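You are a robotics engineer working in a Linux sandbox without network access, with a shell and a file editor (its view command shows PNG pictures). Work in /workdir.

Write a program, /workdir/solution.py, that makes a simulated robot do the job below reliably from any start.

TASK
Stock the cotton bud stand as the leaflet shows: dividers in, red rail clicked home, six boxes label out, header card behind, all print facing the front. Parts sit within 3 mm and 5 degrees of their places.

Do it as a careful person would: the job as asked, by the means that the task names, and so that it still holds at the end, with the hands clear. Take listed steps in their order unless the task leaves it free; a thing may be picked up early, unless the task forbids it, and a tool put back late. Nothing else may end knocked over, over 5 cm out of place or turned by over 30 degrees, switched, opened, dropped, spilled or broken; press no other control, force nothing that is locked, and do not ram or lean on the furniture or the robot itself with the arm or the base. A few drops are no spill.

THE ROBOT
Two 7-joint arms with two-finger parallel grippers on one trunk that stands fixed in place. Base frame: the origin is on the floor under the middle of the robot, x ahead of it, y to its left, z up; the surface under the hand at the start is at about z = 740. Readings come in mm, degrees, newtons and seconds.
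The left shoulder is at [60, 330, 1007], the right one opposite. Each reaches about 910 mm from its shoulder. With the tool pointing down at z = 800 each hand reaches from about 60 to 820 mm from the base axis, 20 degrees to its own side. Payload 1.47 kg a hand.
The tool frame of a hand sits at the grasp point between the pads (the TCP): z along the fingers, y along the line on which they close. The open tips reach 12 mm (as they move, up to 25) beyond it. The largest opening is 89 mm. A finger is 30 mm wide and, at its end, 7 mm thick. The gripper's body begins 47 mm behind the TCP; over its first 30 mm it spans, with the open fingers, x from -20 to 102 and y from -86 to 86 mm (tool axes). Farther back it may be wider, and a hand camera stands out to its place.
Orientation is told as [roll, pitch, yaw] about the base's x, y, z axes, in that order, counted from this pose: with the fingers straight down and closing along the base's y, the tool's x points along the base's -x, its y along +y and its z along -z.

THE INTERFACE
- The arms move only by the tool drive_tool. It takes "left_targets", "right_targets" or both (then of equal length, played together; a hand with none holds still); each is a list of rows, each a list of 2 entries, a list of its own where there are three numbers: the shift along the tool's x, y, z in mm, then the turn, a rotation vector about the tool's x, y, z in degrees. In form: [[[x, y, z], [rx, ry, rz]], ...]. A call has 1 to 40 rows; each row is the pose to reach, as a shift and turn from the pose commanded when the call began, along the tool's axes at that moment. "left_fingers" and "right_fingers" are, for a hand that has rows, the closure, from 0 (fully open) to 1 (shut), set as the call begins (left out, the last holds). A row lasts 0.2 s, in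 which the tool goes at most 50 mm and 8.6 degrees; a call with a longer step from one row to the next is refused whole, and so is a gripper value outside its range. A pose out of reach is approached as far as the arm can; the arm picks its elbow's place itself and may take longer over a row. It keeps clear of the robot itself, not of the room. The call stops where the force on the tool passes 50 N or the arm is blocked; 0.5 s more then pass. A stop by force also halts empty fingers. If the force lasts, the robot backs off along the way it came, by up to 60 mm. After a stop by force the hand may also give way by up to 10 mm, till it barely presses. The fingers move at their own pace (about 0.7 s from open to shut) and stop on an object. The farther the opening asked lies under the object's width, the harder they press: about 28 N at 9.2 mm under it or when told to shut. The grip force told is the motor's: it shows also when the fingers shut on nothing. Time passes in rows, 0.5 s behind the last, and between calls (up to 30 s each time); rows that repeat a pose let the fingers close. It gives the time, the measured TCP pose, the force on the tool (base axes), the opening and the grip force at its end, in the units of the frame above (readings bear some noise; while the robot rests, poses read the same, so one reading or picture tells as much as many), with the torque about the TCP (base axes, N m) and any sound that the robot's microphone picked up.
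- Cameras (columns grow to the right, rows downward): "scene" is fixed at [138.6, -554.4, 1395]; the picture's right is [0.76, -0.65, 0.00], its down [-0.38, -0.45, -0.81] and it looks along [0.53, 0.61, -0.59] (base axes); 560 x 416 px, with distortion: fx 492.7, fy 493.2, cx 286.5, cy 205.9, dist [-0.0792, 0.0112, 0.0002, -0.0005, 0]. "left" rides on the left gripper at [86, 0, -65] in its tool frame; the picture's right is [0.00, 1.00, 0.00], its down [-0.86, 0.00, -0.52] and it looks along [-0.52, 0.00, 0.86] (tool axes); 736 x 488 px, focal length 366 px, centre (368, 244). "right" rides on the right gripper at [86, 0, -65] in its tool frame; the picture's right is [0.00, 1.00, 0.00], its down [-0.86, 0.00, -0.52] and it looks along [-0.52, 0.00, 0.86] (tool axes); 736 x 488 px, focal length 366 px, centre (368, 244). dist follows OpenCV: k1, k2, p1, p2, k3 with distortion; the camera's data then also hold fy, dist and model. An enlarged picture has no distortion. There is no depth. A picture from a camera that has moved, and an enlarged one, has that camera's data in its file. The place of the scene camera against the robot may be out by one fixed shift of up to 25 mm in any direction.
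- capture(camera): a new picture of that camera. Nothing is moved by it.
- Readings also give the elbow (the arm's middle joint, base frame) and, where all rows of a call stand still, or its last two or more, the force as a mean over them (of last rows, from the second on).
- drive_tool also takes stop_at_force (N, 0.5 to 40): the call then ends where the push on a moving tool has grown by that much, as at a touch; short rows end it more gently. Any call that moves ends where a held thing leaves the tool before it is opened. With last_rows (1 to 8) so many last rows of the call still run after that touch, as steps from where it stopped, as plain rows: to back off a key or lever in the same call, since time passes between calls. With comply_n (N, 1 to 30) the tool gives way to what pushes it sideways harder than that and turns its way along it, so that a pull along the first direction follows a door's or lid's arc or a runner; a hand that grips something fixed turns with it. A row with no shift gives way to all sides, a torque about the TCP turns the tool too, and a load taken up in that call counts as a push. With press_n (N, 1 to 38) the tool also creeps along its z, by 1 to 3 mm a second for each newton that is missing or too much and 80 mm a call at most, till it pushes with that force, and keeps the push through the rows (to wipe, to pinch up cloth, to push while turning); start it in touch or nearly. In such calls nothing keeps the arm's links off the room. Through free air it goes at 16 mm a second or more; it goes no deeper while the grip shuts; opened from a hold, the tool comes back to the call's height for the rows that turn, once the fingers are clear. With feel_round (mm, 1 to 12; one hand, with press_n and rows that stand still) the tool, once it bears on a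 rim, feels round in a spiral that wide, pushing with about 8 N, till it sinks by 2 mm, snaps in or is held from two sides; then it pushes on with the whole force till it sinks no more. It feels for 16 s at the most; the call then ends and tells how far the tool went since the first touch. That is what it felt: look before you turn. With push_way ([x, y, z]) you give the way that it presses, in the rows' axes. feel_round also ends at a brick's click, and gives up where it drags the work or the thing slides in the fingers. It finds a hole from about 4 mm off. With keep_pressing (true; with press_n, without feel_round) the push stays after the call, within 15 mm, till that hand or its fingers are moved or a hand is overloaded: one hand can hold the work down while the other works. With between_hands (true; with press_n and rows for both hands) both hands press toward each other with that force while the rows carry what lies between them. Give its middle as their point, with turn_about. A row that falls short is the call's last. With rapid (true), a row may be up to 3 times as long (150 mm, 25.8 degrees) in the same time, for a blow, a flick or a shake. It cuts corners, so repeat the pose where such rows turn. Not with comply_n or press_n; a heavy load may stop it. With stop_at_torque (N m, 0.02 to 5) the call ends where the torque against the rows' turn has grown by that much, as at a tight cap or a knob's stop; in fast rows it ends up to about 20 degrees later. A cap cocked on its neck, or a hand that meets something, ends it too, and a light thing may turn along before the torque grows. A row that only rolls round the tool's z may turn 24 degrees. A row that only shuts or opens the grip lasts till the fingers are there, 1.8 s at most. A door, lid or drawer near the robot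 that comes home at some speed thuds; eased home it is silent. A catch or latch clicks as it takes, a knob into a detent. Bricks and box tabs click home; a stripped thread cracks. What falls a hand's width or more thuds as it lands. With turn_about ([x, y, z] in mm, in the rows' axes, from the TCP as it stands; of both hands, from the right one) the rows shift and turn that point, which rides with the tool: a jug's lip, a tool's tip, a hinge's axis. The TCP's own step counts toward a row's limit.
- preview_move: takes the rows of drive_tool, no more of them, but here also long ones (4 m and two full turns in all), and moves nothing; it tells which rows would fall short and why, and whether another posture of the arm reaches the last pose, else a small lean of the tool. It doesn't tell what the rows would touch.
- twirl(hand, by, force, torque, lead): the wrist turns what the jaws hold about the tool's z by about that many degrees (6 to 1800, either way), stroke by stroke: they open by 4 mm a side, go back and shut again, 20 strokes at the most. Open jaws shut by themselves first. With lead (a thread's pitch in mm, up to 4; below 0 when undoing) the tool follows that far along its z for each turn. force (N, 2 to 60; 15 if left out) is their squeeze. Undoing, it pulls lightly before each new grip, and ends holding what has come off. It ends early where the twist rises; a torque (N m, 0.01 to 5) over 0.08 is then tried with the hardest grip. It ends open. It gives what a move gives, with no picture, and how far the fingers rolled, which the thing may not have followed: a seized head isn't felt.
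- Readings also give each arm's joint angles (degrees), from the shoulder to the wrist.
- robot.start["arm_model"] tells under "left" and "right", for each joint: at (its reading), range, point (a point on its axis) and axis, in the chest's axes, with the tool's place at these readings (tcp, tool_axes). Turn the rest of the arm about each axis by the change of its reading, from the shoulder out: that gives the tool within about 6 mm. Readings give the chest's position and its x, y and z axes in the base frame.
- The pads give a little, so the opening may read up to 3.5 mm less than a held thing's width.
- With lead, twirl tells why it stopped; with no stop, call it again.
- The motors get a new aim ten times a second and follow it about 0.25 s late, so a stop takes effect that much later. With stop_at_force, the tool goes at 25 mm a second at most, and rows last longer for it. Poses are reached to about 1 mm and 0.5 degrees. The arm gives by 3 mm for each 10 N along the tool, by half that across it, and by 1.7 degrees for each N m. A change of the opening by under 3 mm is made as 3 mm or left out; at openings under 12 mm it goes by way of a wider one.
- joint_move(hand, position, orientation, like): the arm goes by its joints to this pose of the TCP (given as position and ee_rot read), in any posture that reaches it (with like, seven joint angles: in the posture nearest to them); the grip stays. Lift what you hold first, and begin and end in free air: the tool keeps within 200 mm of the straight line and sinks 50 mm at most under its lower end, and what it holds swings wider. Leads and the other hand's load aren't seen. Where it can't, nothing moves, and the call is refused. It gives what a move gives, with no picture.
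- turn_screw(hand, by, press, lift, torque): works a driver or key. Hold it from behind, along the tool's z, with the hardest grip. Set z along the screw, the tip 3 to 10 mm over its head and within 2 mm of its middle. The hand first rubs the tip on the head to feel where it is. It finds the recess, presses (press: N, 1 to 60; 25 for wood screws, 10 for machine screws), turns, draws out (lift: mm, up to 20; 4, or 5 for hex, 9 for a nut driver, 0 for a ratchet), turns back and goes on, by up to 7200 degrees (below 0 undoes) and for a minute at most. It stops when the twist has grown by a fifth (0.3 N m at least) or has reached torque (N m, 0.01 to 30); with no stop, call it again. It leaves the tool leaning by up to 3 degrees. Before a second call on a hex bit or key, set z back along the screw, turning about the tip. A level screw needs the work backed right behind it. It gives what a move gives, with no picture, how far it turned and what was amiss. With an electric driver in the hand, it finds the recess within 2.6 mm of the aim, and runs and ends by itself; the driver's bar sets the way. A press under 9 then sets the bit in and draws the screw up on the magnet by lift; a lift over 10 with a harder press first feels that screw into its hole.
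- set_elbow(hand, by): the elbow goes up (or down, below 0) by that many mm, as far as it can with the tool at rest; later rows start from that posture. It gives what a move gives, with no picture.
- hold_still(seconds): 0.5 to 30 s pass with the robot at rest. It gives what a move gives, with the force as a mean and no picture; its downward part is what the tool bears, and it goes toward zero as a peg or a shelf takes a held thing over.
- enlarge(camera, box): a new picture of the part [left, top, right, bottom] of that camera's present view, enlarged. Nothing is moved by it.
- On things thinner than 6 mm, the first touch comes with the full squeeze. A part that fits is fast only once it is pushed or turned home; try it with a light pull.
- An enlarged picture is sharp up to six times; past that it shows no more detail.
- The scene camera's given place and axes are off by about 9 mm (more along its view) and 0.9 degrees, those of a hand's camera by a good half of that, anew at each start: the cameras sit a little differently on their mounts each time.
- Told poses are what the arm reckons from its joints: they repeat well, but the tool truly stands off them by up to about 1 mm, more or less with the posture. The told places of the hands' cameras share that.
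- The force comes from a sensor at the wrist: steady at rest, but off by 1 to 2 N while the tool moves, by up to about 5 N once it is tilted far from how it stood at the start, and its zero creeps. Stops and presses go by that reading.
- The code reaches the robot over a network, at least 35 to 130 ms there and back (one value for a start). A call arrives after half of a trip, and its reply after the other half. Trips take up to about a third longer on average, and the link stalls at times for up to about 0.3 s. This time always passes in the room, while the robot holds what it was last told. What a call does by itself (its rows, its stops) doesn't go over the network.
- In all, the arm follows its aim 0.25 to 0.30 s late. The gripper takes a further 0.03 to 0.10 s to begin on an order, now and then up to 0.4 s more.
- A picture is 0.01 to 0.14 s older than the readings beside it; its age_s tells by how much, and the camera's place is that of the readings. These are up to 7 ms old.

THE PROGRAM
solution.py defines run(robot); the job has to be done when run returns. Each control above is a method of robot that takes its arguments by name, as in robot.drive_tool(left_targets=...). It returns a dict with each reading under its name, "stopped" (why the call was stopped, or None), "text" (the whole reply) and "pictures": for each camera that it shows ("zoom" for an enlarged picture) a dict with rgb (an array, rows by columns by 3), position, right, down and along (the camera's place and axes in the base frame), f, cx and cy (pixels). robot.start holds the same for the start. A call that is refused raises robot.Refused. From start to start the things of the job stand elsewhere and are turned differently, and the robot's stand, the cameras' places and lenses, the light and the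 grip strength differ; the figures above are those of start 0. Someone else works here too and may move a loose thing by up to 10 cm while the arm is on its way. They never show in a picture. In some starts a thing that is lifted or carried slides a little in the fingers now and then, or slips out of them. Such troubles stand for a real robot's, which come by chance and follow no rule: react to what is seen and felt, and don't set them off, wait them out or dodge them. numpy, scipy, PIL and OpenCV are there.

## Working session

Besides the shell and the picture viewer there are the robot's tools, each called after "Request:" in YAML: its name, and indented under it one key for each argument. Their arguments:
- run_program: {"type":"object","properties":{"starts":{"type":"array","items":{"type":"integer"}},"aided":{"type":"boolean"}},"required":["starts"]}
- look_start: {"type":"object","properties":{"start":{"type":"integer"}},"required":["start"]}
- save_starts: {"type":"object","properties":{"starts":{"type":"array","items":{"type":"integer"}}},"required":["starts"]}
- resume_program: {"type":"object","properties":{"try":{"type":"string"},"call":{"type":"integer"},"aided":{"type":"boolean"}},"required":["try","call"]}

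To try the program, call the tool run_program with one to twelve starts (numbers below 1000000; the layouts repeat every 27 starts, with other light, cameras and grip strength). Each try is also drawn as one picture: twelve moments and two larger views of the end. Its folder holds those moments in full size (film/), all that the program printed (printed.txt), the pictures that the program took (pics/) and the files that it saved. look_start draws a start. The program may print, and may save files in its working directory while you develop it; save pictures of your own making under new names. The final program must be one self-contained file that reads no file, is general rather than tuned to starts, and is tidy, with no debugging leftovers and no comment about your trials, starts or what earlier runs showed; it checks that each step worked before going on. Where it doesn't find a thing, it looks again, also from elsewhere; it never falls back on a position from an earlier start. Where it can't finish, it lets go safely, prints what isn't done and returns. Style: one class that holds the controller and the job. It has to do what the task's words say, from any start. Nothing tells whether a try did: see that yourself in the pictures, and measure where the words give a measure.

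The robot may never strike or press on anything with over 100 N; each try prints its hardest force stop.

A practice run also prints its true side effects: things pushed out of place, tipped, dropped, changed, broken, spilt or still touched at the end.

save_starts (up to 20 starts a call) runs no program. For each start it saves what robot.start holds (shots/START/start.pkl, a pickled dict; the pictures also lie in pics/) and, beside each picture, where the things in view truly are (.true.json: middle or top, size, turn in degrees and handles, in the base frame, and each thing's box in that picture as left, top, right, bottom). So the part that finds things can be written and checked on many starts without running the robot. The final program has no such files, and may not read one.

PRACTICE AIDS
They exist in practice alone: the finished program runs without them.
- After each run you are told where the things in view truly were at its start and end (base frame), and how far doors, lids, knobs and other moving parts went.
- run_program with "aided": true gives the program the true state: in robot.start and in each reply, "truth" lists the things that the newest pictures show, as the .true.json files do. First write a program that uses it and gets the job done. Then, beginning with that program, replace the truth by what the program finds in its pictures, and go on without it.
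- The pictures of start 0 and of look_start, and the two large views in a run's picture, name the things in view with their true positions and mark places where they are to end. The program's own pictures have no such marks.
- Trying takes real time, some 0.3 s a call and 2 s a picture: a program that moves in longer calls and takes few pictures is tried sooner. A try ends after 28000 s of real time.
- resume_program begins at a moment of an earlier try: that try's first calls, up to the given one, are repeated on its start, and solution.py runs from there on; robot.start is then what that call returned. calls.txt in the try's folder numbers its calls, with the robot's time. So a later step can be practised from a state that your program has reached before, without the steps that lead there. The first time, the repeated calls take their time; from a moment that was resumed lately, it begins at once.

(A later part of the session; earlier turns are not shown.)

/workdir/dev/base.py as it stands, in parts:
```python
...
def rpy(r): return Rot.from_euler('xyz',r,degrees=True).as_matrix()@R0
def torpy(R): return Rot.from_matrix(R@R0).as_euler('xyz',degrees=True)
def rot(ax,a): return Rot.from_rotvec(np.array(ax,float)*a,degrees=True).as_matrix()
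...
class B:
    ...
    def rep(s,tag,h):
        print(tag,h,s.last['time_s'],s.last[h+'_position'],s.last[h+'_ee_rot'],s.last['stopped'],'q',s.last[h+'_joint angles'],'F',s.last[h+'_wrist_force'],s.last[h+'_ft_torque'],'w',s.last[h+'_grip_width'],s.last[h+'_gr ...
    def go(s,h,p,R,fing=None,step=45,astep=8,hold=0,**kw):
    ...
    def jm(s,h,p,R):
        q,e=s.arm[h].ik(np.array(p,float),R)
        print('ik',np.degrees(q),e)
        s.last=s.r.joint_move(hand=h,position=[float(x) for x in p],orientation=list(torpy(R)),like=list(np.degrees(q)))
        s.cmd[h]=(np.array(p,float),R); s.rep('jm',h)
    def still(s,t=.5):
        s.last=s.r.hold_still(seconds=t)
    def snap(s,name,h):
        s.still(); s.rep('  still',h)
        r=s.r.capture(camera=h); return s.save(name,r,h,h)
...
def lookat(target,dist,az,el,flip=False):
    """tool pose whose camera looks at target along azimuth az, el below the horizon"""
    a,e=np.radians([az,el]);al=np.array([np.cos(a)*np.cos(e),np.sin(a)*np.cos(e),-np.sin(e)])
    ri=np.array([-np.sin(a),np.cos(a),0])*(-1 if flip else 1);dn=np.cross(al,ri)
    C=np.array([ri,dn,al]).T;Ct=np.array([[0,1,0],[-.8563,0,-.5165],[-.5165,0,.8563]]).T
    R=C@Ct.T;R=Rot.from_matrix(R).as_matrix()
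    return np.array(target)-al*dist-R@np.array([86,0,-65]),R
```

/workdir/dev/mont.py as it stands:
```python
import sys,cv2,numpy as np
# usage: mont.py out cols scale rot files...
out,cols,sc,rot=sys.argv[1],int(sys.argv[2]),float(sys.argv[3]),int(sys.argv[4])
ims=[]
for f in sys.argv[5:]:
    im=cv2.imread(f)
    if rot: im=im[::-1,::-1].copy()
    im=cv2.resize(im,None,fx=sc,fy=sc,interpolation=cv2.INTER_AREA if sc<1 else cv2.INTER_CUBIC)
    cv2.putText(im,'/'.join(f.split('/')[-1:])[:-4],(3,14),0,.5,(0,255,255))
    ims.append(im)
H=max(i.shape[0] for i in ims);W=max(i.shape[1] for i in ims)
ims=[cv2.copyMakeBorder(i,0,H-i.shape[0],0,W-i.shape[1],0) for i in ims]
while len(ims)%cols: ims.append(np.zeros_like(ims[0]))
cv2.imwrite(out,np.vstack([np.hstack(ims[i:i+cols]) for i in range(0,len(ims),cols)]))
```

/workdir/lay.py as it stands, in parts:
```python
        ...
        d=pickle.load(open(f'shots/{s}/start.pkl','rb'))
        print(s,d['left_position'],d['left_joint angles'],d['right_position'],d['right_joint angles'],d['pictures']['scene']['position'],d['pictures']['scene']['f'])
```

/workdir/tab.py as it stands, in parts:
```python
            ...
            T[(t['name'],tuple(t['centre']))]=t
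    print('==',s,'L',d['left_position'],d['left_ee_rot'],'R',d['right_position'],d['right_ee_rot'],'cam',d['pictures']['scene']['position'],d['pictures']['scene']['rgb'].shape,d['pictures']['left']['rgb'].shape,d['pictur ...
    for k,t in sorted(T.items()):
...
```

```bash
cd /workdir; cat > dev/edge.py <<'E'
import numpy as np,cv2,pickle
from scipy.spatial.transform import Rotation as Rot
from scipy import ndimage as ndi
def T(R=np.eye(3),p=(0,0,0)):
    M=np.eye(4);M[:3,:3]=R;M[:3,3]=p;return M
def ex(x): return T(Rot.from_rotvec(np.asarray(x[3:6])/100).as_matrix(),x[:3])
def ap(M,P): return P@M[:3,:3].T+M[:3,3]
def camT(p): return T(Rot.from_matrix(np.array([p['right'],p['down'],p['along']]).T).as_matrix(),p['position'])
def proj(p,Pc): return Pc[...,:2]/Pc[...,2:]*p['f']+[p['cx']-.5,p['cy']-.5]
def hidden(P,o,boxes,eps=.15):
    hid=np.zeros(len(P),bool);d=o-P;d=np.where(np.abs(d)<1e-9,1e-9,d)
    for lo,hi in boxes:
        a=(np.array(lo)+eps-P)/d;b=(np.array(hi)-eps-P)/d
        t0=np.minimum(a,b).max(1);t1=np.maximum(a,b).min(1)
        hid|=(t0<t1)&(t1>0)&(t0<1)
    return hid
def search(g,uv,n,pol,rng):
    s=np.arange(-rng-1,rng+1.01,.5);t=np.stack([-n[:,1],n[:,0]],1)
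    prof=0
    for k in(-1.5,0,1.5):
        q=uv[:,None]+n[:,None]*s[None,:,None]+t[:,None]*k
        prof=prof+cv2.remap(g,q[...,0].astype('f4'),q[...,1].astype('f4'),cv2.INTER_CUBIC,borderMode=cv2.BORDER_REPLICATE)/3
    d=ndi.gaussian_filter1d(prof,1.2,axis=1,order=1)*2
    d=np.where(pol[:,None]==0,np.abs(d),-d*pol[:,None])
    i=np.argmax((d*np.exp(-.5*(s/(rng*1.2))**2))[:,2:-2],1)+2;r=np.arange(len(i))
    for _ in range(2): i=np.clip(i+(d[r,i+1]>d[r,i])-(d[r,i-1]>d[r,i]).astype(int),1,len(s)-2)
    a,b,c=d[r,i-1],d[r,i],d[r,i+1]
    ok=(b>=a)&(b>=c)
    return s[i]+.25*(a-c)/np.minimum(a-2*b+c,-1e-6)*ok,b*ok
E
cat > dev/fitstand.py <<'E'
import sys,glob;sys.path.insert(0,'dev')
from edge import *
from base import rpy,rot
from scipy.optimize import least_squares
from scipy.sparse import lil_matrix
np.set_printoptions(precision=2,suppress=True,linewidth=200)
D=dict(hl=174.5,il=170.5,yf=-80.5,g0=-73.5,g1=-66,h1=20,h2=65,w1=35,w2=80,ys=-2,s0=54.5,s1=60,ye=62,c0=68.5,c1=74,cl=101,yb=80.5,r10=-19,r11=-16.5,rh=5,r20=-1,r21=2,r30=49,r31=52,rh2=5,rh3=5,hlip=20)
FIX=['yf','w2']
def model(d):
    g=type('o',(),d);E=[]
    X,Y,Z=np.eye(3)
    def e(a,b,n): E.append((a,b,n))
    for s in(1,-1):
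        for x,k in((g.s0,1),(g.s1,-1)):
            e([s*x,g.g1+1,g.h1],[s*x,g.ys-2,g.h1],X*s*k);e([s*x,g.ys+2,g.h2],[s*x,g.ye-1,g.h2],X*s*k);e([s*x,g.ys,g.h1+3],[s*x,g.ys,g.h2-3],X*s*k)
        e([s*(g.s0+1.5),g.ye,g.h2],[s*(g.s1-1.5),g.ye,g.h2],-Y)
        e([s*g.cl,g.c0+1.5,g.h2],[s*g.cl,g.c1-1.5,g.h2],-X*s)
        e([s*(g.s1+1),g.g1,g.h1],[s*(g.il-2),g.g1,g.h1],-Y)
        for x,k in((g.hl,1),(g.il,-1)):
            e([s*x,g.yf+1,g.w1],[s*x,g.ys-3,g.w1],X*s*k);e([s*x,g.ys+1,g.w2],[s*x,g.yb-1,g.w2],X*s*k)
        e([s*(g.il+1),g.yf,g.w1],[s*(g.hl-1),g.yf,g.w1],-Y);e([s*(g.il+1),g.yb,g.w2],[s*(g.hl-1),g.yb,g.w2],Y)
    e([-g.s0+1,g.g1,g.h1],[g.s0-1,g.g1,g.h1],-Y)
    e([-g.il+2,g.g0,g.hlip],[g.il-2,g.g0,g.hlip],Y);e([-g.il+2,g.yf,g.hlip],[g.il-2,g.yf,g.hlip],-Y)
    e([-g.cl+1,g.c0,g.h2],[g.cl-1,g.c0,g.h2],Y);e([-g.cl+1,g.c1,g.h2],[g.cl-1,g.c1,g.h2],-Y)
    e([-g.il+2,g.yb,g.h2],[g.il-2,g.yb,g.h2],Y)
    for a,b in((-160,-70),(-45,45),(70,160)):
        for y0,y1,z in((g.r10,g.r11,g.h1+g.rh),(g.r20,g.r21,g.h2+g.rh2),(g.r30,g.r31,g.h2+g.rh3)):
            e([a,y0,z],[b,y0,z],-Y);e([a,y1,z],[b,y1,z],Y)
    boxes=[([-g.hl,g.yf,0],[g.hl,g.yb,min(g.h1,g.hlip)]),([-g.hl,g.ys,0],[g.hl,g.yb,g.h2]),([-g.il,g.r20,0],[g.il,g.r21,g.h2+g.rh2])]
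    for s in(1,-1):
        a,b=sorted([s*g.il,s*g.hl]);boxes+=[([a,g.yf,0],[b,g.ys,g.w1]),([a,g.ys,0],[b,g.yb,g.w2])]
    return np.array(E,float),boxes
if __name__=='__main__':
    V=[pickle.load(open(f,'rb')) for f in sorted(glob.glob(sys.argv[1]))]
    S0=T(rot([0,0,1],-93),[636,111,740])
    keys=[k for k in D if k not in FIX]
    E,_=model(D);L=np.linalg.norm(E[:,1]-E[:,0],axis=1);idx=np.concatenate([np.full(max(2,int(l/5)),i) for i,l in enumerate(L)]);tt=np.concatenate([np.linspace(0,1,max(2,int(l/5))) for l in L])
    def pts(d):
        E,b=model(d);return E[idx,0]+(E[idx,1]-E[idx,0])*tt[:,None],E,b
    for v in V:
        v['g']=v['pic']['rgb'].astype('f4').mean(2);v['C']=camT(v['pic'])
        m=np.zeros((488,736),'u1');cv2.fillPoly(m,[np.array([[70,488],[175,336],[215,336],[236,412],[205,488]]),np.array([[666,488],[570,336],[525,336],[505,412],[535,488]])],1);v['m']=m
    x=np.r_[[D[k] for k in keys],np.zeros(6),np.zeros(3),np.zeros(6*len(V))];nk=len(keys)
    def unpack(x):
        d=dict(D);d.update(zip(keys,x[:nk]));S=S0@ex([x[nk+6],x[nk+7],0,0,0,x[nk+8]])
        return d,[np.linalg.inv(v['C']@ex(x[nk:nk+6])@ex(x[nk+9+6*i:nk+15+6*i]))@S for i,v in enumerate(V)]
    for it,rng in enumerate([14,12,9,7,5,4,3,2.5,2,2]):
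        d,Ms=unpack(x);P,E,bx=pts(d);obs=[]
        for v,M in zip(V,Ms):
            p=v['pic'];uv=proj(p,ap(M,P));dr=(E[idx,1]-E[idx,0]);dr/=np.linalg.norm(dr,axis=1)[:,None]
            t=proj(p,ap(M,P+dr*.1))-uv;t/=np.linalg.norm(t,axis=1)[:,None];n=np.stack([-t[:,1],t[:,0]],1)
            pol=np.sign(((proj(p,ap(M,P+E[idx,2]*.1))-uv)*n).sum(1))
            ok=(uv>5).all(1)&(uv<[730,482]).all(1)&(ap(M,P)[:,2]>20)&~hidden(P,np.linalg.inv(M)[:3,3],bx)
            ok[ok]&=v['m'][uv[ok,1].astype(int),uv[ok,0].astype(int)]==0
            if it<3: ok&=idx<len(E)-18
            j=np.flatnonzero(ok);s,w=search(v['g'],uv[j],n[j],pol[j],rng);k=w>3;j=j[k]
            obs.append((j,uv[j]+n[j]*s[k,None],n[j],np.minimum(w[k],20)/20))
        def res(x):
            d,Ms=unpack(x);P,_,_=pts(d)
            r=[((proj(v['pic'],ap(M,P[j]))-q)*n).sum(1)*w for v,M,(j,q,n,w) in zip(V,Ms,obs)]
            return np.concatenate(r+[(x[:nk]-[D[k] for k in keys])*.05,(x[nk+9:].reshape(-1,6)*[.6,.6,.6,3,3,3]).ravel(),[(d['hl']-174.5)*1]])
        for _ in range(4):
            r0=res(x);J=np.array([(res(x+np.eye(len(x))[i]*.01)-r0)/.01 for i in range(len(x))]).T
            w=1/(1+(r0/(rng/6))**2);w[-(nk+6*len(V)+1):]=1
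            x=x-np.linalg.solve(J.T@(J*w[:,None])+1e-6*np.eye(len(x)),J.T@(w*r0))
        print(rng,np.median(np.abs(r0)))
    d,Ms=unpack(x);print({k:round(float(v),2) for k,v in d.items()});print('handeye',x[nk:nk+6],'stand',x[nk+6:nk+9]);print(x[nk+9:].reshape(-1,6))
    pickle.dump((d,Ms,x[nk:nk+6]),open('dev/standfit.pkl','wb'))
E
time python3 dev/fitstand.py 'runs/006*/s??.pkl'
```

```text
14 0.3060554755648264
12 0.14149227220716493
9 0.12712153826993725
7 0.12583955940085473
5 0.11803632326738558
4 0.11611409250395532
3 0.11310800664284633
2.5 0.11177010974244872
2 0.11033189726848053
2 0.10985056572079314
{'hl': 174.46, 'il': 170.69, 'yf': -80.5, 'g0': -73.9, 'g1': -66.65, 'h1': 18.08, 'h2': 65.95, 'w1': 31.97, 'w2': 80.0, 'ys': -1.4, 's0': 55.01, 's1': 60.06, 'ye': 62.33, 'c0': 69.1, 'c1': 73.57, 'cl': 100.44, 'yb': 80.43, 'r10': -20.07, 'r11': -17.45, 'rh': 5.79, 'r20': -1.48, 'r21': 1.14, 'r30': 48.63, 'r31': 51.14, 'rh2': 5.89, 'rh3': 5.92, 'hlip': 18.0}
handeye [-0.43 -3.92  1.31  0.41 -0.27  0.27] stand [0.37 0.89 0.5 ]
[[-0.08 -0.22 -0.1  -0.12  0.09  0.04]
 [ 0.15  0.18 -0.   -0.03  0.07  0.08]
 [-0.19 -0.09 -0.19 -0.04  0.16  0.03]
 [ 0.36  1.05  0.02  0.2  -0.06  0.1 ]
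 [ 0.21 -0.1  -0.24 -0.16 -0.05  0.  ]
 [-0.08  0.2  -0.29 -0.05 -0.04 -0.02]
 [-0.07  0.11 -0.05 -0.05 -0.03 -0.04]
 [-0.06 -0.32 -0.07 -0.13  0.01 -0.01]
 [ 0.11 -0.2  -0.   -0.06 -0.14 -0.06]
 [ 0.06 -0.04  0.25  0.04 -0.07 -0.07]
 [ 0.02 -0.18  0.03  0.04 -0.05  0.01]
 [-0.02 -0.02  0.23  0.08 -0.03 -0.02]
 [-0.16 -0.11  0.26  0.05  0.01 -0.05]
 [-0.35 -0.16  0.04  0.13  0.07  0.03]
 [ 0.09 -0.11  0.11  0.09  0.06 -0.02]]
real	0m6.780s
user	0m10.783s
sys	0m0.191s
```

```bash
cd /workdir
cat dev/base.py > solution.py; cat >> solution.py <<'E'
def run(robot):
    b=B(robot)
    b.jm('right',[400,-450,1050],rpy([0,0,-90]))
    k=0
    def shot(p,R,name):
        b.go('left',p,R); b.snap(name,'left')
    shot([560,330,930],rpy([0,0,20]),'b0')
    shot([560,400,900],rpy([0,0,60]),'b1')
    shot([520,380,880],rpy([0,0,100]),'b2')
    shot([480,360,880],rpy([0,0,190]),'b3')
    shot([600,370,900],rpy([0,0,190]),'b4')
    shot([600,370,1000],rpy([0,0,190]),'b5')
    shot([620,480,1020],rpy([0,0,130]),'d0')
    shot([620,430,980],rpy([0,0,80]),'d1')
    p,R=lookat([631,505,800],260,73,40);shot(p,R,'d2')
    shot([600,520,1020],rpy([0,0,20]),'d3')
    shot([600,540,1020],rpy([0,0,160]),'d4')
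    shot([600,600,1020],rpy([0,0,250]),'d5')
    # gripper seen from the other hand
    b.go('left',[480,130,1000],rpy([0,0,180]),fing=.5)
    p,R=lookat([480,130,1050],330,90,5,flip=True);b.jm('right',p,R);b.snap('g0','right')
    b.go('left',[480,130,1000],rpy([0,0,90]));b.snap('g1','right')
    b.go('left',[480,130,1000],rpy([0,0,90]),fing=0,hold=4);b.snap('g2','right')
    b.jm('right',[400,-450,1050],rpy([0,0,-90]))
    # pull the stand
    b.jm('left',[720,111,900],rot([0,1,0],-20)@rpy([0,0,180]))
    R=rot([0,1,0],-20)@rpy([0,0,180])
    b.go('left',[740,105,880],R,fing=1,hold=3)
    b.go('left',[740,105,812],R,stop_at_force=5)
    b.go('left',[690,105,812],R,stop_at_force=30)
    b.still();b.rep('push','left')
    b.snap('pushed','left')
E
```

```text
(no output)
```

Request:
run_program:
  starts: [0]
  aided: true

```text
start 0: the program crashed; ended at 49 s after 39 calls; force stops 0; side effects: none; picture: runs/007_start0/film.png
truly, at the start (base frame, mm): cotton bud stand middle [636.0, 111.0, 780.0], turned -93.0 degrees; lane divider middle [631.0, 505.0, 798.0], turned -17.0 degrees; lane divider middle [619.0, -329.0, 798.0], turned -3.0 degrees; header card middle [643.0, 544.0, 841.0], turned -17.0 degrees; new bud box middle [482.0, 357.0, 778.0], turned -167.0 degrees; new bud box middle [593.0, 369.0, 778.0], turned 103.0 degrees; new bud box middle [668.0, 378.0, 778.0], turned -84.0 degrees; new bud box middle [518.0, -187.0, 778.0], turned -27.0 degrees; new bud box middle [630.0, -175.0, 778.0], turned 98.0 degrees; new bud box middle [814.0, -159.0, 778.0], turned -120.0 degrees; price rail middle [463.0, 114.0, 761.0], turned -82.0 degrees; rail rest middle [463.0, 114.0, 747.0], turned -82.0 degrees
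truly, at the end (base frame, mm): cotton bud stand middle [636.0, 111.0, 780.0], turned -93.0 degrees; header card middle [643.0, 544.0, 841.0], turned -17.0 degrees; new bud box middle [482.0, 357.0, 778.0], turned -167.0 degrees; new bud box middle [593.0, 369.0, 778.0], turned 103.0 degrees; new bud box middle [668.0, 378.0, 778.0], turned -84.0 degrees; new bud box middle [518.0, -187.0, 778.0], turned -27.0 degrees; new bud box middle [630.0, -175.0, 778.0], turned 98.0 degrees; new bud box middle [814.0, -159.0, 778.0], turned -120.0 degrees; price rail middle [463.0, 114.0, 761.0], turned -82.0 degrees; rail rest middle [463.0, 114.0, 747.0], turned -82.0 degrees; almond tester middle [520.0, -435.0, 792.0], turned -10.0 degrees; almond ticket middle [480.0, -585.0, 771.0], turned -90.0 degrees; wild fig tester middle [605.0, -425.0, 792.0], turned -78.0 degrees; wild fig ticket middle [480.0, -660.0, 771.0], turned -90.0 degrees; ticket rest middle [480.0, -660.0, 751.0], turned -90.0 degrees; divider rest middle [619.0, -329.0, 755.0], turned -3.0 degrees
one q [60.9, 32.9, -73.4, 110.2, 17.9, 52.2, -124.5] F [0.2, 0.0, -0.1] [0.01, 0.04, 0.0] w 88.7 0.0 []
  still left 30.6 [603.2, 412.2, 933.8] [0.1, -18.9, 72.9] None q [60.9, 32.9, -73.3, 110.1, 18.0, 52.3, -124.5] F [0.0, 0.0, 0.1] [0.0, 0.02, 0.0] w 88.7 0.0 []
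go [ 600.  520. 1020.] left 34.0 [600.4, 518.7, 1019.0] [-0.2, 0.0, 20.0] None q [-35.1, 19.9, 19.6, 83.8, -6.5, 77.4, -175.1] F [-0.1, 0.1, 0.1] [-0.02, -0.01, 0.01] w 88.7 0.1 []
  still left 35.1 [600.4, 518.8, 1019.2] [-0.2, 0.0, 20.0] None q [-35.1, 19.9, 19.6, 83.8, -6.5, 77.4, -175.1] F [0.0, 0.0, 0.2] [0.0, 0.0, 0.01] w 88.7 0.0 []
go [ 600.  540. 1020.] left 40.3 [600.0, 539.9, 1019.4] [0.0, 0.1, 159.8] None q [-22.1, 20.5, 1.0, 81.8, -0.3, 77.6, -41.2] F [0.0, 0.0, 0.2] [0.0, 0.01, 0.01] w 88.7 0.0 []
  still left 41.5 [600.0, 539.8, 1020.3] [0.0, 0.1, 159.8] None q [-22.1, 20.5, 1.0, 81.6, -0.3, 77.8, -41.2] F [0.0, 0.2, 0.2] [-0.02, 0.01, 0.0] w 88.7 0.2 []
go [ 600.  600. 1020.] left 44.9 [600.6, 599.3, 1020.0] [0.0, 0.0, -110.0] None q [-17.4, 26.9, -12.8, 72.9, 5.8, 80.8, 40.2] F [0.0, 0.1, 0.3] [-0.01, 0.01, 0.0] w 88.7 0.0 []
  still left 46.0 [600.2, 599.5, 1020.1] [0.0, 0.0, -110.1] None q [-17.4, 26.8, -12.8, 73.0, 5.8, 80.8, 40.0] F [-0.1, 0.0, 0.4] [0.0, -0.01, 0.0] w 88.7 0.0 []
go [ 480.  130. 1000.] left 49.0 [480.6, 129.5, 1000.1] [0.1, -0.1, 179.9] None q [12.2, -1.8, 13.0, 113.4, 0.6, 68.4, 24.9] F [0.1, 0.2, 0.2] [-0.02, 0.01, 0.0] w 44.5 0.1 []
ik [  -6.57   23.38    3.25  130.62   98.39  113.7  -151.33] 0.0016726141663422078
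Traceback (most recent call last):
  File "solution.py", line 102, in run
    p,R=lookat([480,130,1050],330,90,5,flip=True);b.jm('right',p,R);b.snap('g0','right')
                                                  ~~~~^^^^^^^^^^^^^
  File "solution.py", line 61, in jm
    s.last=s.r.joint_move(hand=h,position=[float(x) for x in p],orientation=list(torpy(R)),like=list(np.degrees(q)))
           ~~~~~~~~~~~~~~^^^^^^^^^^^^^^^^^^^^^^^^^^^^^^^^^^^^^^^^^^^^^^^^^^^^^^^^^^^^^^^^^^^^^^^^^^^^^^^^^^^^^^^^^^^
Refused: it found no way there; nothing moved
```

```bash
cd /workdir; cd runs/007_start0;  python3 ../../dev/mont.py ../../m.png 2 1 0 b[0-4].png d0.png; python3 ../../dev/mont.py ../../m2.png 2 1 0 d[2-5].png
```

```text
(no output)
```

View /workdir/m.png

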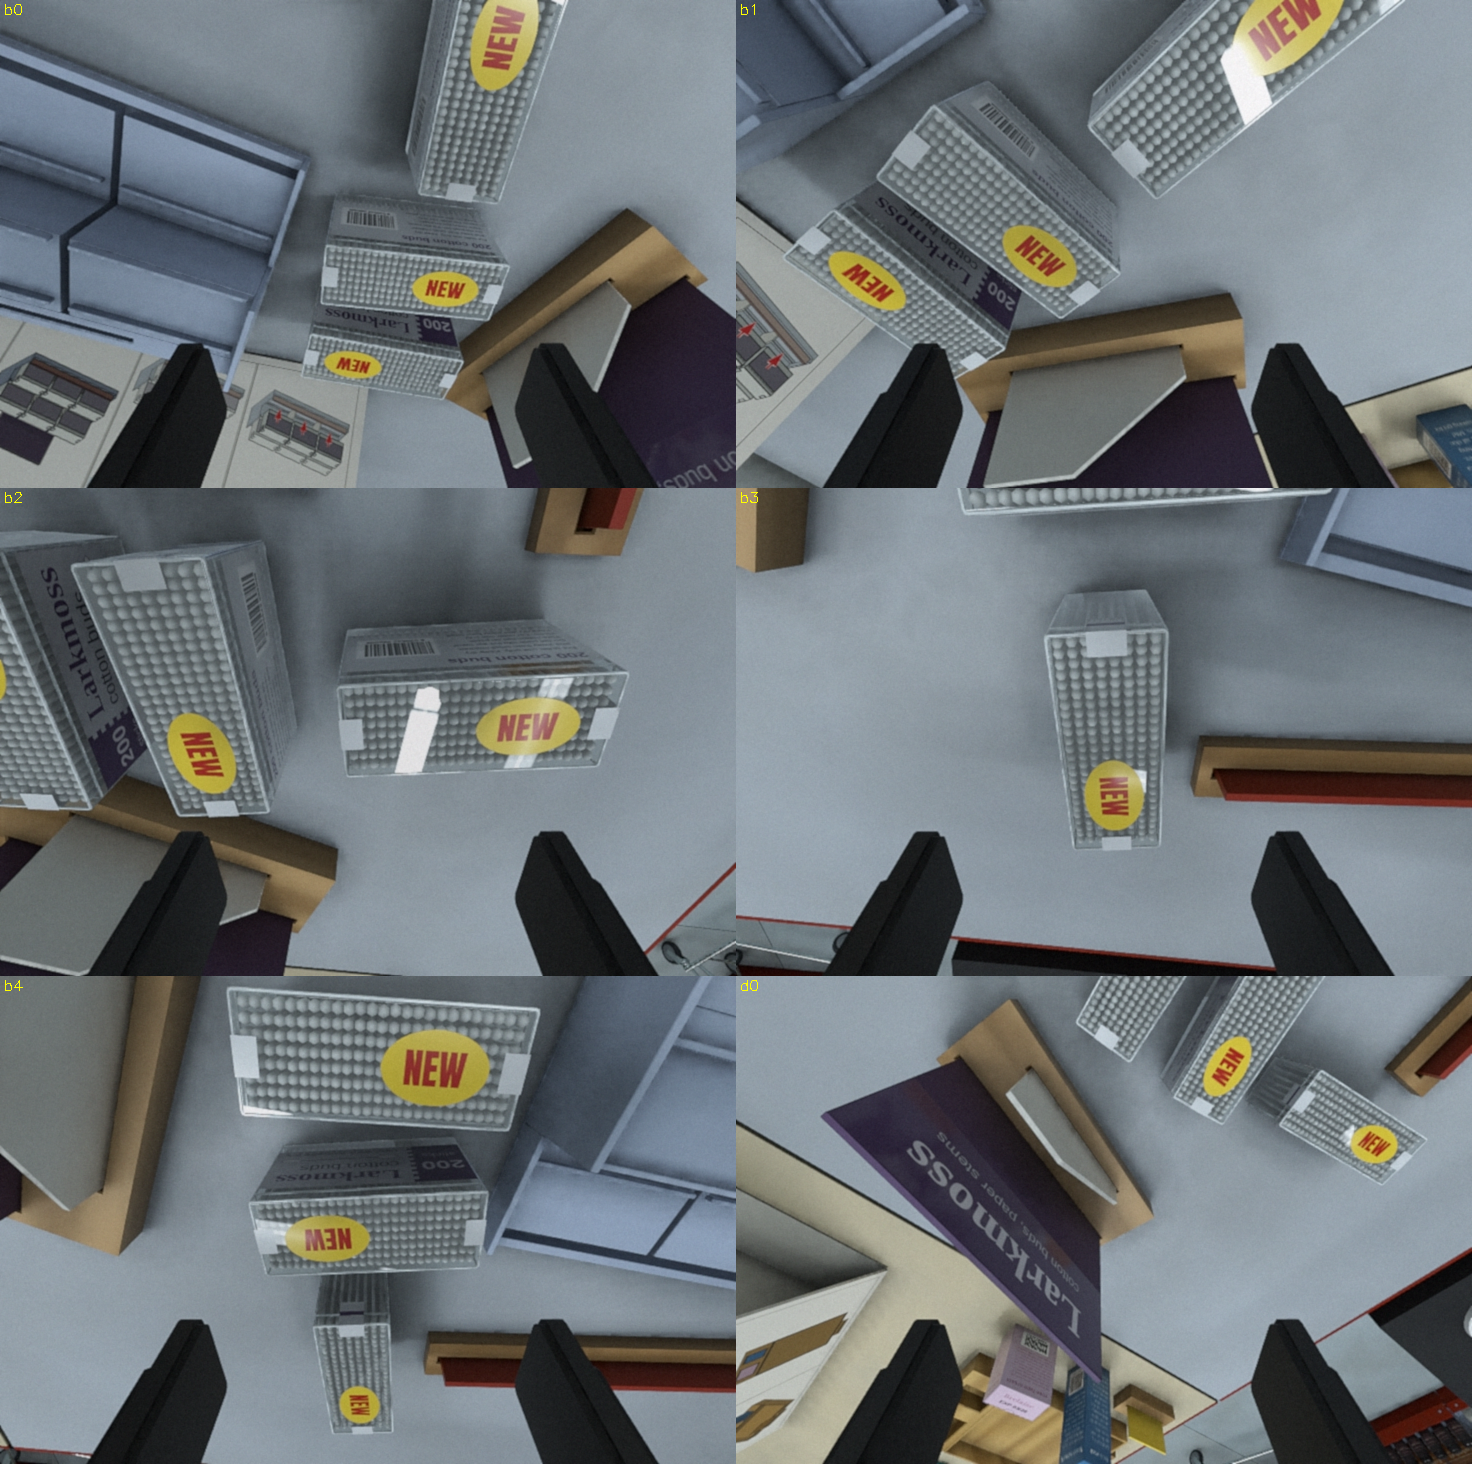

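View /workdir/m2.png

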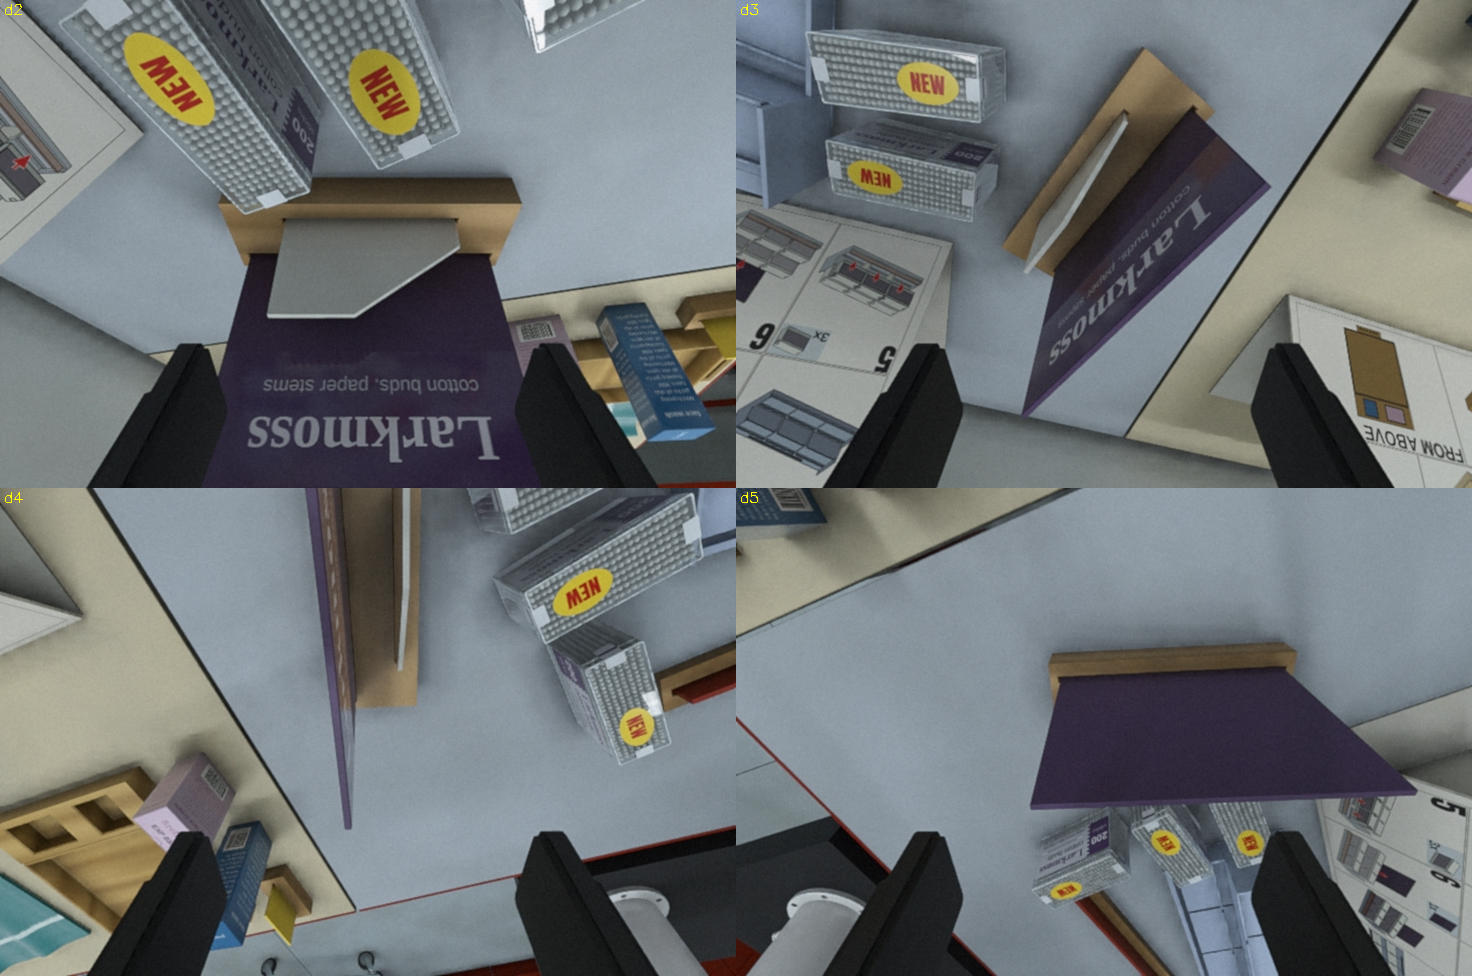

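```bash
cd /workdir; cat dev/base.py > solution.py; cat >> solution.py <<'E'
def run(robot):
    b=B(robot)
    b.jm('right',[400,-450,1050],rpy([0,0,-90]))
    R=rot([1,0,0],-90)@rpy([0,0,90])
    b.go('left',[430,200,1000],rpy([0,0,90]))
    b.go('left',[430,-20,900],R,fing=.5)
    b.go('right',[430,-100,1090],rpy([0,0,-90]))
    p,Q=lookat([430,30,900],270,90,88,flip=True);print(p,torpy(Q))
    b.go('right',p,Q)
    for f in (.5,0,.95):
        b.go('left',[430,-20,900],R,fing=f,hold=4);b.snap(f'g{int(f*100):02d}','right')
    b.go('left',[430,-20,900],rot([0,1,0],90)@R);b.snap('gside','right')
    b.go('right',[400,-450,1050],rpy([0,0,-90]))
    b.go('left',[430,200,1000],rpy([0,0,90]))
    for k,(p,o) in enumerate([([560,20,930],[0,0,-30]),([600,50,930],[0,0,-90]),([600,50,930],[0,0,-150]),([600,50,930],[0,0,-210])]):
        b.go('left',[350,450,1000],rpy([0,0,90]))
        b.go('right',p,rpy(o));b.snap(f'r{k}','right')
    b.go('right',[400,-450,1050],rpy([0,0,-90]))
    # pull the stand
    R=rot([0,1,0],-20)@rpy([0,0,180])
    b.go('left',[600,111,950],R)
    b.go('left',[730,105,880],R,fing=1,hold=3)
    b.go('left',[730,105,812],R,stop_at_force=5)
    b.go('left',[680,105,812],R,stop_at_force=30)
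    b.still();b.rep('push','left')
    b.snap('pushed','left')
E
```

```text
(no output)
```

Request:
run_program:
  starts: [0]
  aided: true

```text
start 0: the program ran to its end; ended at 75 s after 43 calls; force stops 0; side effects: none; picture: runs/008_start0/film.png
truly, at the start (base frame, mm): cotton bud stand middle [636.0, 111.0, 780.0], turned -93.0 degrees; lane divider middle [631.0, 505.0, 798.0], turned -17.0 degrees; lane divider middle [619.0, -329.0, 798.0], turned -3.0 degrees; header card middle [643.0, 544.0, 841.0], turned -17.0 degrees; new bud box middle [482.0, 357.0, 778.0], turned -167.0 degrees; new bud box middle [593.0, 369.0, 778.0], turned 103.0 degrees; new bud box middle [668.0, 378.0, 778.0], turned -84.0 degrees; new bud box middle [518.0, -187.0, 778.0], turned -27.0 degrees; new bud box middle [630.0, -175.0, 778.0], turned 98.0 degrees; new bud box middle [814.0, -159.0, 778.0], turned -120.0 degrees; price rail middle [463.0, 114.0, 761.0], turned -82.0 degrees; rail rest middle [463.0, 114.0, 747.0], turned -82.0 degrees
truly, at the end (base frame, mm): cotton bud stand middle [605.0, 112.0, 780.0], turned -92.0 degrees; new bud box middle [518.0, -187.0, 778.0], turned -27.0 degrees; new bud box middle [630.0, -175.0, 778.0], turned 98.0 degrees; price rail middle [463.0, 114.0, 761.0], turned -82.0 degrees; leaflet middle [872.0, 201.0, 873.0], turned -86.0 degrees; rail rest middle [463.0, 114.0, 747.0], turned -82.0 degrees; almond tester middle [520.0, -435.0, 792.0], turned -10.0 degrees; almond ticket middle [480.0, -585.0, 771.0], turned -90.0 degrees; wild fig tester middle [605.0, -425.0, 792.0], turned -78.0 degrees; wild fig ticket middle [480.0, -660.0, 771.0], turned -90.0 degrees; ticket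 rest middle [480.0, -660.0, 751.0], turned -90.0 degrees; divider rest middle [619.0, -329.0, 755.0], turned -3.0 degrees; olive leaf tester middle [690.0, -435.0, 792.0], turned -110.0 degrees; tester stand middle [595.0, -660.0, 757.0], turned -90.0 degrees
9.9, 449.7, 1000.1] [-0.1, -0.1, 90.1] None q [48.6, -58.7, -48.9, 137.5, -40.3, 89.8, -72.0] F [-0.1, 0.0, 0.2] [0.0, -0.01, 0.01] w 3.7 0.1 []
go [600.  50. 930.] right 50.5 [600.0, 50.0, 929.9] [0.0, -0.1, -150.1] None q [31.4, 41.8, 6.2, 63.4, -4.2, 75.2, 7.2] F [0.2, 0.0, -0.2] [0.0, 0.04, 0.0] w 88.7 0.0 []
  still right 51.7 [600.1, 50.0, 930.0] [0.0, -0.1, -150.0] None q [31.4, 41.8, 6.2, 63.4, -4.2, 75.1, 7.1] F [0.1, 0.1, -0.3] [-0.01, 0.02, 0.01] w 88.7 0.0 []
go [ 350.  450. 1000.] left 52.7 [349.9, 449.7, 1000.1] [-0.1, -0.1, 90.1] None q [48.6, -58.7, -48.9, 137.5, -40.3, 89.8, -72.0] F [-0.1, 0.0, 0.2] [0.01, -0.01, 0.0] w 3.7 0.1 []
go [600.  50. 930.] right 55.0 [600.0, 49.9, 929.4] [0.0, 0.0, 150.0] None q [37.4, 41.5, -3.8, 63.7, 2.7, 74.8, 63.8] F [0.2, -0.1, 0.4] [0.02, 0.02, 0.0] w 88.7 0.1 []
  still right 56.1 [600.2, 49.7, 929.4] [0.0, 0.0, 150.2] None q [37.4, 41.6, -3.8, 63.7, 2.6, 74.8, 63.7] F [0.1, 0.0, 0.2] [0.01, 0.01, 0.0] w 88.7 0.0 []
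go [ 400. -450. 1050.] right 60.9 [400.2, -449.8, 1049.4] [0.1, 0.1, -89.9] None q [16.1, -27.0, -28.5, 125.6, -12.6, 78.7, -97.3] F [0.0, 0.0, -0.1] [-0.01, 0.0, 0.0] w 88.7 0.0 []
go [600. 111. 950.] left 64.2 [600.3, 110.3, 950.3] [0.1, 19.9, 179.9] None q [70.3, 15.8, -49.1, 113.0, 6.3, 38.2, 19.8] F [-0.1, -0.1, 0.3] [0.02, -0.01, 0.04] w 3.7 0.0 []
go [730. 105. 880.] left 66.2 [730.5, 104.8, 880.3] [0.1, 20.0, 179.9] None q [46.2, 44.5, -35.8, 82.3, 25.2, 42.2, 6.7] F [0.0, -0.1, 0.4] [0.03, 0.02, 0.02] w 0.0 23.4 []
go [730. 105. 812.] left 69.6 [730.4, 104.9, 812.3] [0.1, 20.0, 179.9] None q [44.3, 49.9, -31.9, 84.1, 27.5, 34.7, 5.5] F [0.0, -0.1, 0.5] [0.04, 0.02, 0.03] w 0.0 22.3 []
go [680. 105. 812.] left 72.5 [698.7, 107.4, 824.3] [0.4, 22.2, -179.7] stopped in row 2 (left hand): the force on the tool changed by as much as was asked; the commanded pose now lies on the row's line, as far along as the tool got q [49.2, 42.7, -33.3, 96.2, 26.7, 27.8, 5.9] F [0.0, 0.4, 0.4] [-0.03, 0.02, 0.01] w 0.0 22.4 ["stopped in row 2 (left hand): the force on the tool changed by as much as was asked; the commanded pose now lies on the row's line, as far along as the tool got"]
push left 73.6 [698.7, 107.5, 824.2] [0.4, 22.1, -179.8] None q [49.2, 42.7, -33.3, 96.1, 26.7, 28.0, 5.8] F [-0.1, -0.1, 0.4] [0.02, 0.0, 0.02] w 0.0 22.6 []
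  still left 74.7 [698.6, 107.6, 824.1] [0.4, 22.1, -179.8] None q [49.2, 42.7, -33.3, 96.1, 26.7, 28.0, 5.8] F [-0.1, -0.2, 0.4] [0.05, 0.0, 0.03] w 0.0 22.5 []
```

```bash
cd /workdir; cd runs/008_start0;  python3 ../../dev/mont.py ../../m.png 2 1 0 g00.png g50.png g95.png gside.png; grep -n "right" printed.txt | head -8 | cut -c1-200; tail -4 calls.txt
```

```text
2:jm right 2.2 [400.1, -450.5, 1049.7] [0.0, -0.2, -90.0] None q [-17.2, -23.1, -1.8, 126.0, -0.9, 77.0, -108.7] F [-0.1, 0.0, 0.3] [-0.01, -0.02, -0.01] w 88.7 0.1 []
5:go [ 430. -100. 1090.] right 10.8 [429.9, -99.4, 1090.3] [0.0, -0.2, -90.0] None q [-2.5, -9.6, 31.2, 105.4, 4.8, 83.0, -62.1] F [-0.2, 0.1, 0.0] [-0.03, -0.04, 0.0] w 88.7 0.1 []
7:go [ 430.   -16.  1068.4] right 12.5 [430.1, -16.3, 1068.5] [0.0, 33.0, -89.8] None q [2.2, -13.2, 23.9, 120.5, 40.1, 61.8, -80.4] F [-0.1, -0.5, 0.0] [0.04, -0.01, -0.01] w 88.7 0.2 []
9:  still right 15.3 [430.0, -16.3, 1068.4] [0.1, 33.0, -89.7] None q [2.2, -13.2, 23.9, 120.6, 40.1, 61.8, -80.5] F [-0.1, -0.4, 0.1] [0.04, -0.02, -0.01] w 88.7 0.0 []
11:  still right 18.6 [430.0, -16.3, 1068.4] [0.1, 33.0, -89.7] None q [2.2, -13.2, 23.9, 120.6, 40.1, 61.8, -80.5] F [0.0, -0.5, 0.2] [0.03, 0.0, 0.0] w 88.7 0.0 []
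13:  still right 22.2 [430.0, -16.3, 1068.4] [0.1, 33.0, -89.7] None q [2.2, -13.2, 23.9, 120.6, 40.1, 61.8, -80.5] F [-0.1, -0.3, 0.1] [0.03, -0.01, -0.01] w 88.7 0.0 []
15:  still right 26.7 [430.0, -16.3, 1068.4] [0.1, 33.0, -89.7] None q [2.2, -13.2, 23.9, 120.6, 40.1, 61.8, -80.5] F [-0.1, -0.4, 0.1] [0.04, -0.01, -0.01] w 88.7 0.0 []
16:go [ 400. -450. 1050.] right 29.6 [399.6, -450.4, 1050.0] [-0.1, 0.3, -89.9] None q [-19.5, -23.0, -0.2, 125.8, 0.2, 77.4, -109.8] F [0.2, -0.1, -0.1] [0.01, 0.06, 0.01] w 88.7 0.1 []
40 72.5 s drive_tool
41 73.6 s hold_still
42 74.7 s hold_still
43 74.9 s capture
```

View /workdir/m.png

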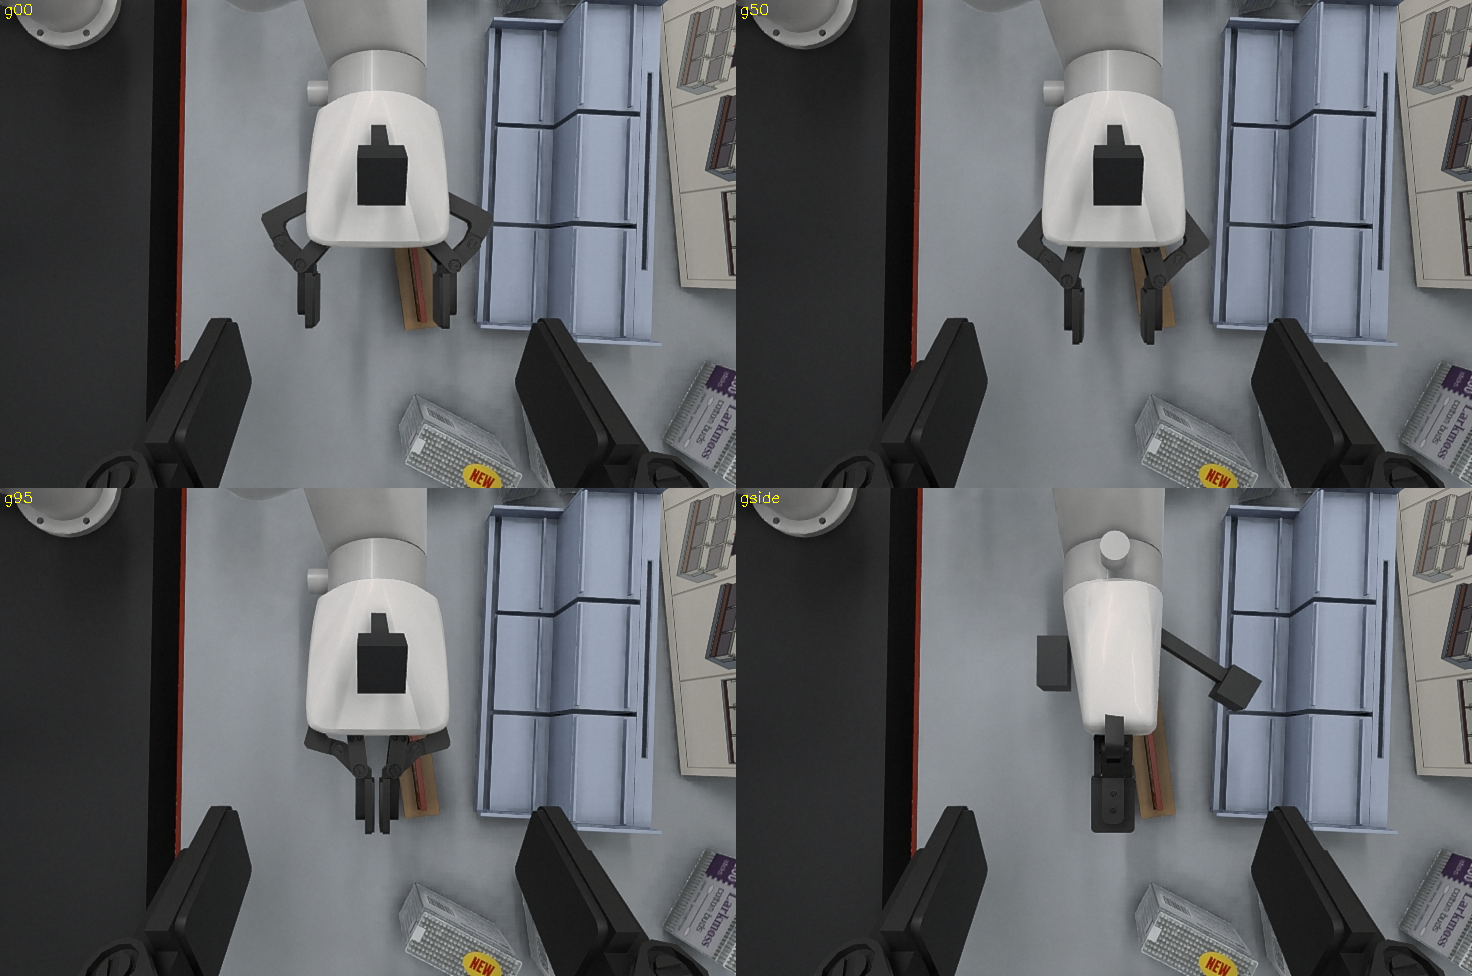

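```bash
cd /workdir; python3 dev/fitstand.py 'runs/008*/r?.pkl' | tail -6; cat > t.py <<'E'
import sys;sys.path.insert(0,'dev')
from edge import *
from base import rpy
he=pickle.load(open('dev/standfit.pkl','rb'))[2]
ims=[]
for n in ['g00','g50','g95','gside']:
    d=pickle.load(open(f'runs/008_start0/{n}.pkl','rb'));p=d['pic'];r=d['r']
    M=np.linalg.inv(camT(p)@ex(he))@T(rpy(r['left_ee_rot']),r['left_position'])
    k=2.5;a,z=np.meshgrid(np.arange(-110,110,1/k),np.arange(-190,30,1/k))
    P=np.stack([0*a,a,z] if n!='gside' else [a,0*a,z],-1)
    uv=proj(p,ap(M,P)).astype('f4');im=cv2.remap(p['rgb'][:,:,::-1].copy(),uv[...,0],uv[...,1],cv2.INTER_CUBIC)
    im=((im/255.)**.7*255).astype('u1');g=im.copy()
    for v in range(-100,110,20): cv2.line(g,(int((v+110)*k),0),(int((v+110)*k),600),(0,0,255));cv2.putText(im,str(v),(int((v+110)*k),545),0,.4,(255,0,0))
    for v in range(-180,30,20): cv2.line(g,(0,int((v+190)*k)),(600,int((v+190)*k)),(0,0,255));cv2.putText(im,str(v),(0,int((v+190)*k)),0,.4,(255,0,0))
    ims.append(cv2.addWeighted(im,.75,g,.25,0))
cv2.imwrite('m.png',np.vstack([np.hstack(ims[:2]),np.hstack(ims[2:])]))
E
python3 t.py
```

```text
{'hl': 174.5, 'il': 170.83, 'yf': -80.5, 'g0': -74.05, 'g1': -66.58, 'h1': 18.19, 'h2': 65.99, 'w1': 31.87, 'w2': 80.0, 'ys': -1.97, 's0': 54.91, 's1': 60.16, 'ye': 62.37, 'c0': 68.97, 'c1': 73.5, 'cl': 100.65, 'yb': 80.32, 'r10': -19.98, 'r11': -17.6, 'rh': 5.92, 'r20': -1.59, 'r21': 1.01, 'r30': 48.48, 'r31': 51.01, 'rh2': 6.18, 'rh3': 6.09, 'hlip': 18.1}
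handeye [-3.68 -0.12 -8.93 -0.58 -0.95  0.75] stand [ 0.08  0.67 -0.3 ]
[[ 0.04  0.07 -0.07  0.    0.18  0.08]
 [-0.01  0.05 -0.07  0.04  0.02  0.06]
 [-0.08 -0.    0.07  0.05 -0.02 -0.04]
 [ 0.04 -0.12  0.07 -0.1  -0.18 -0.11]]
```

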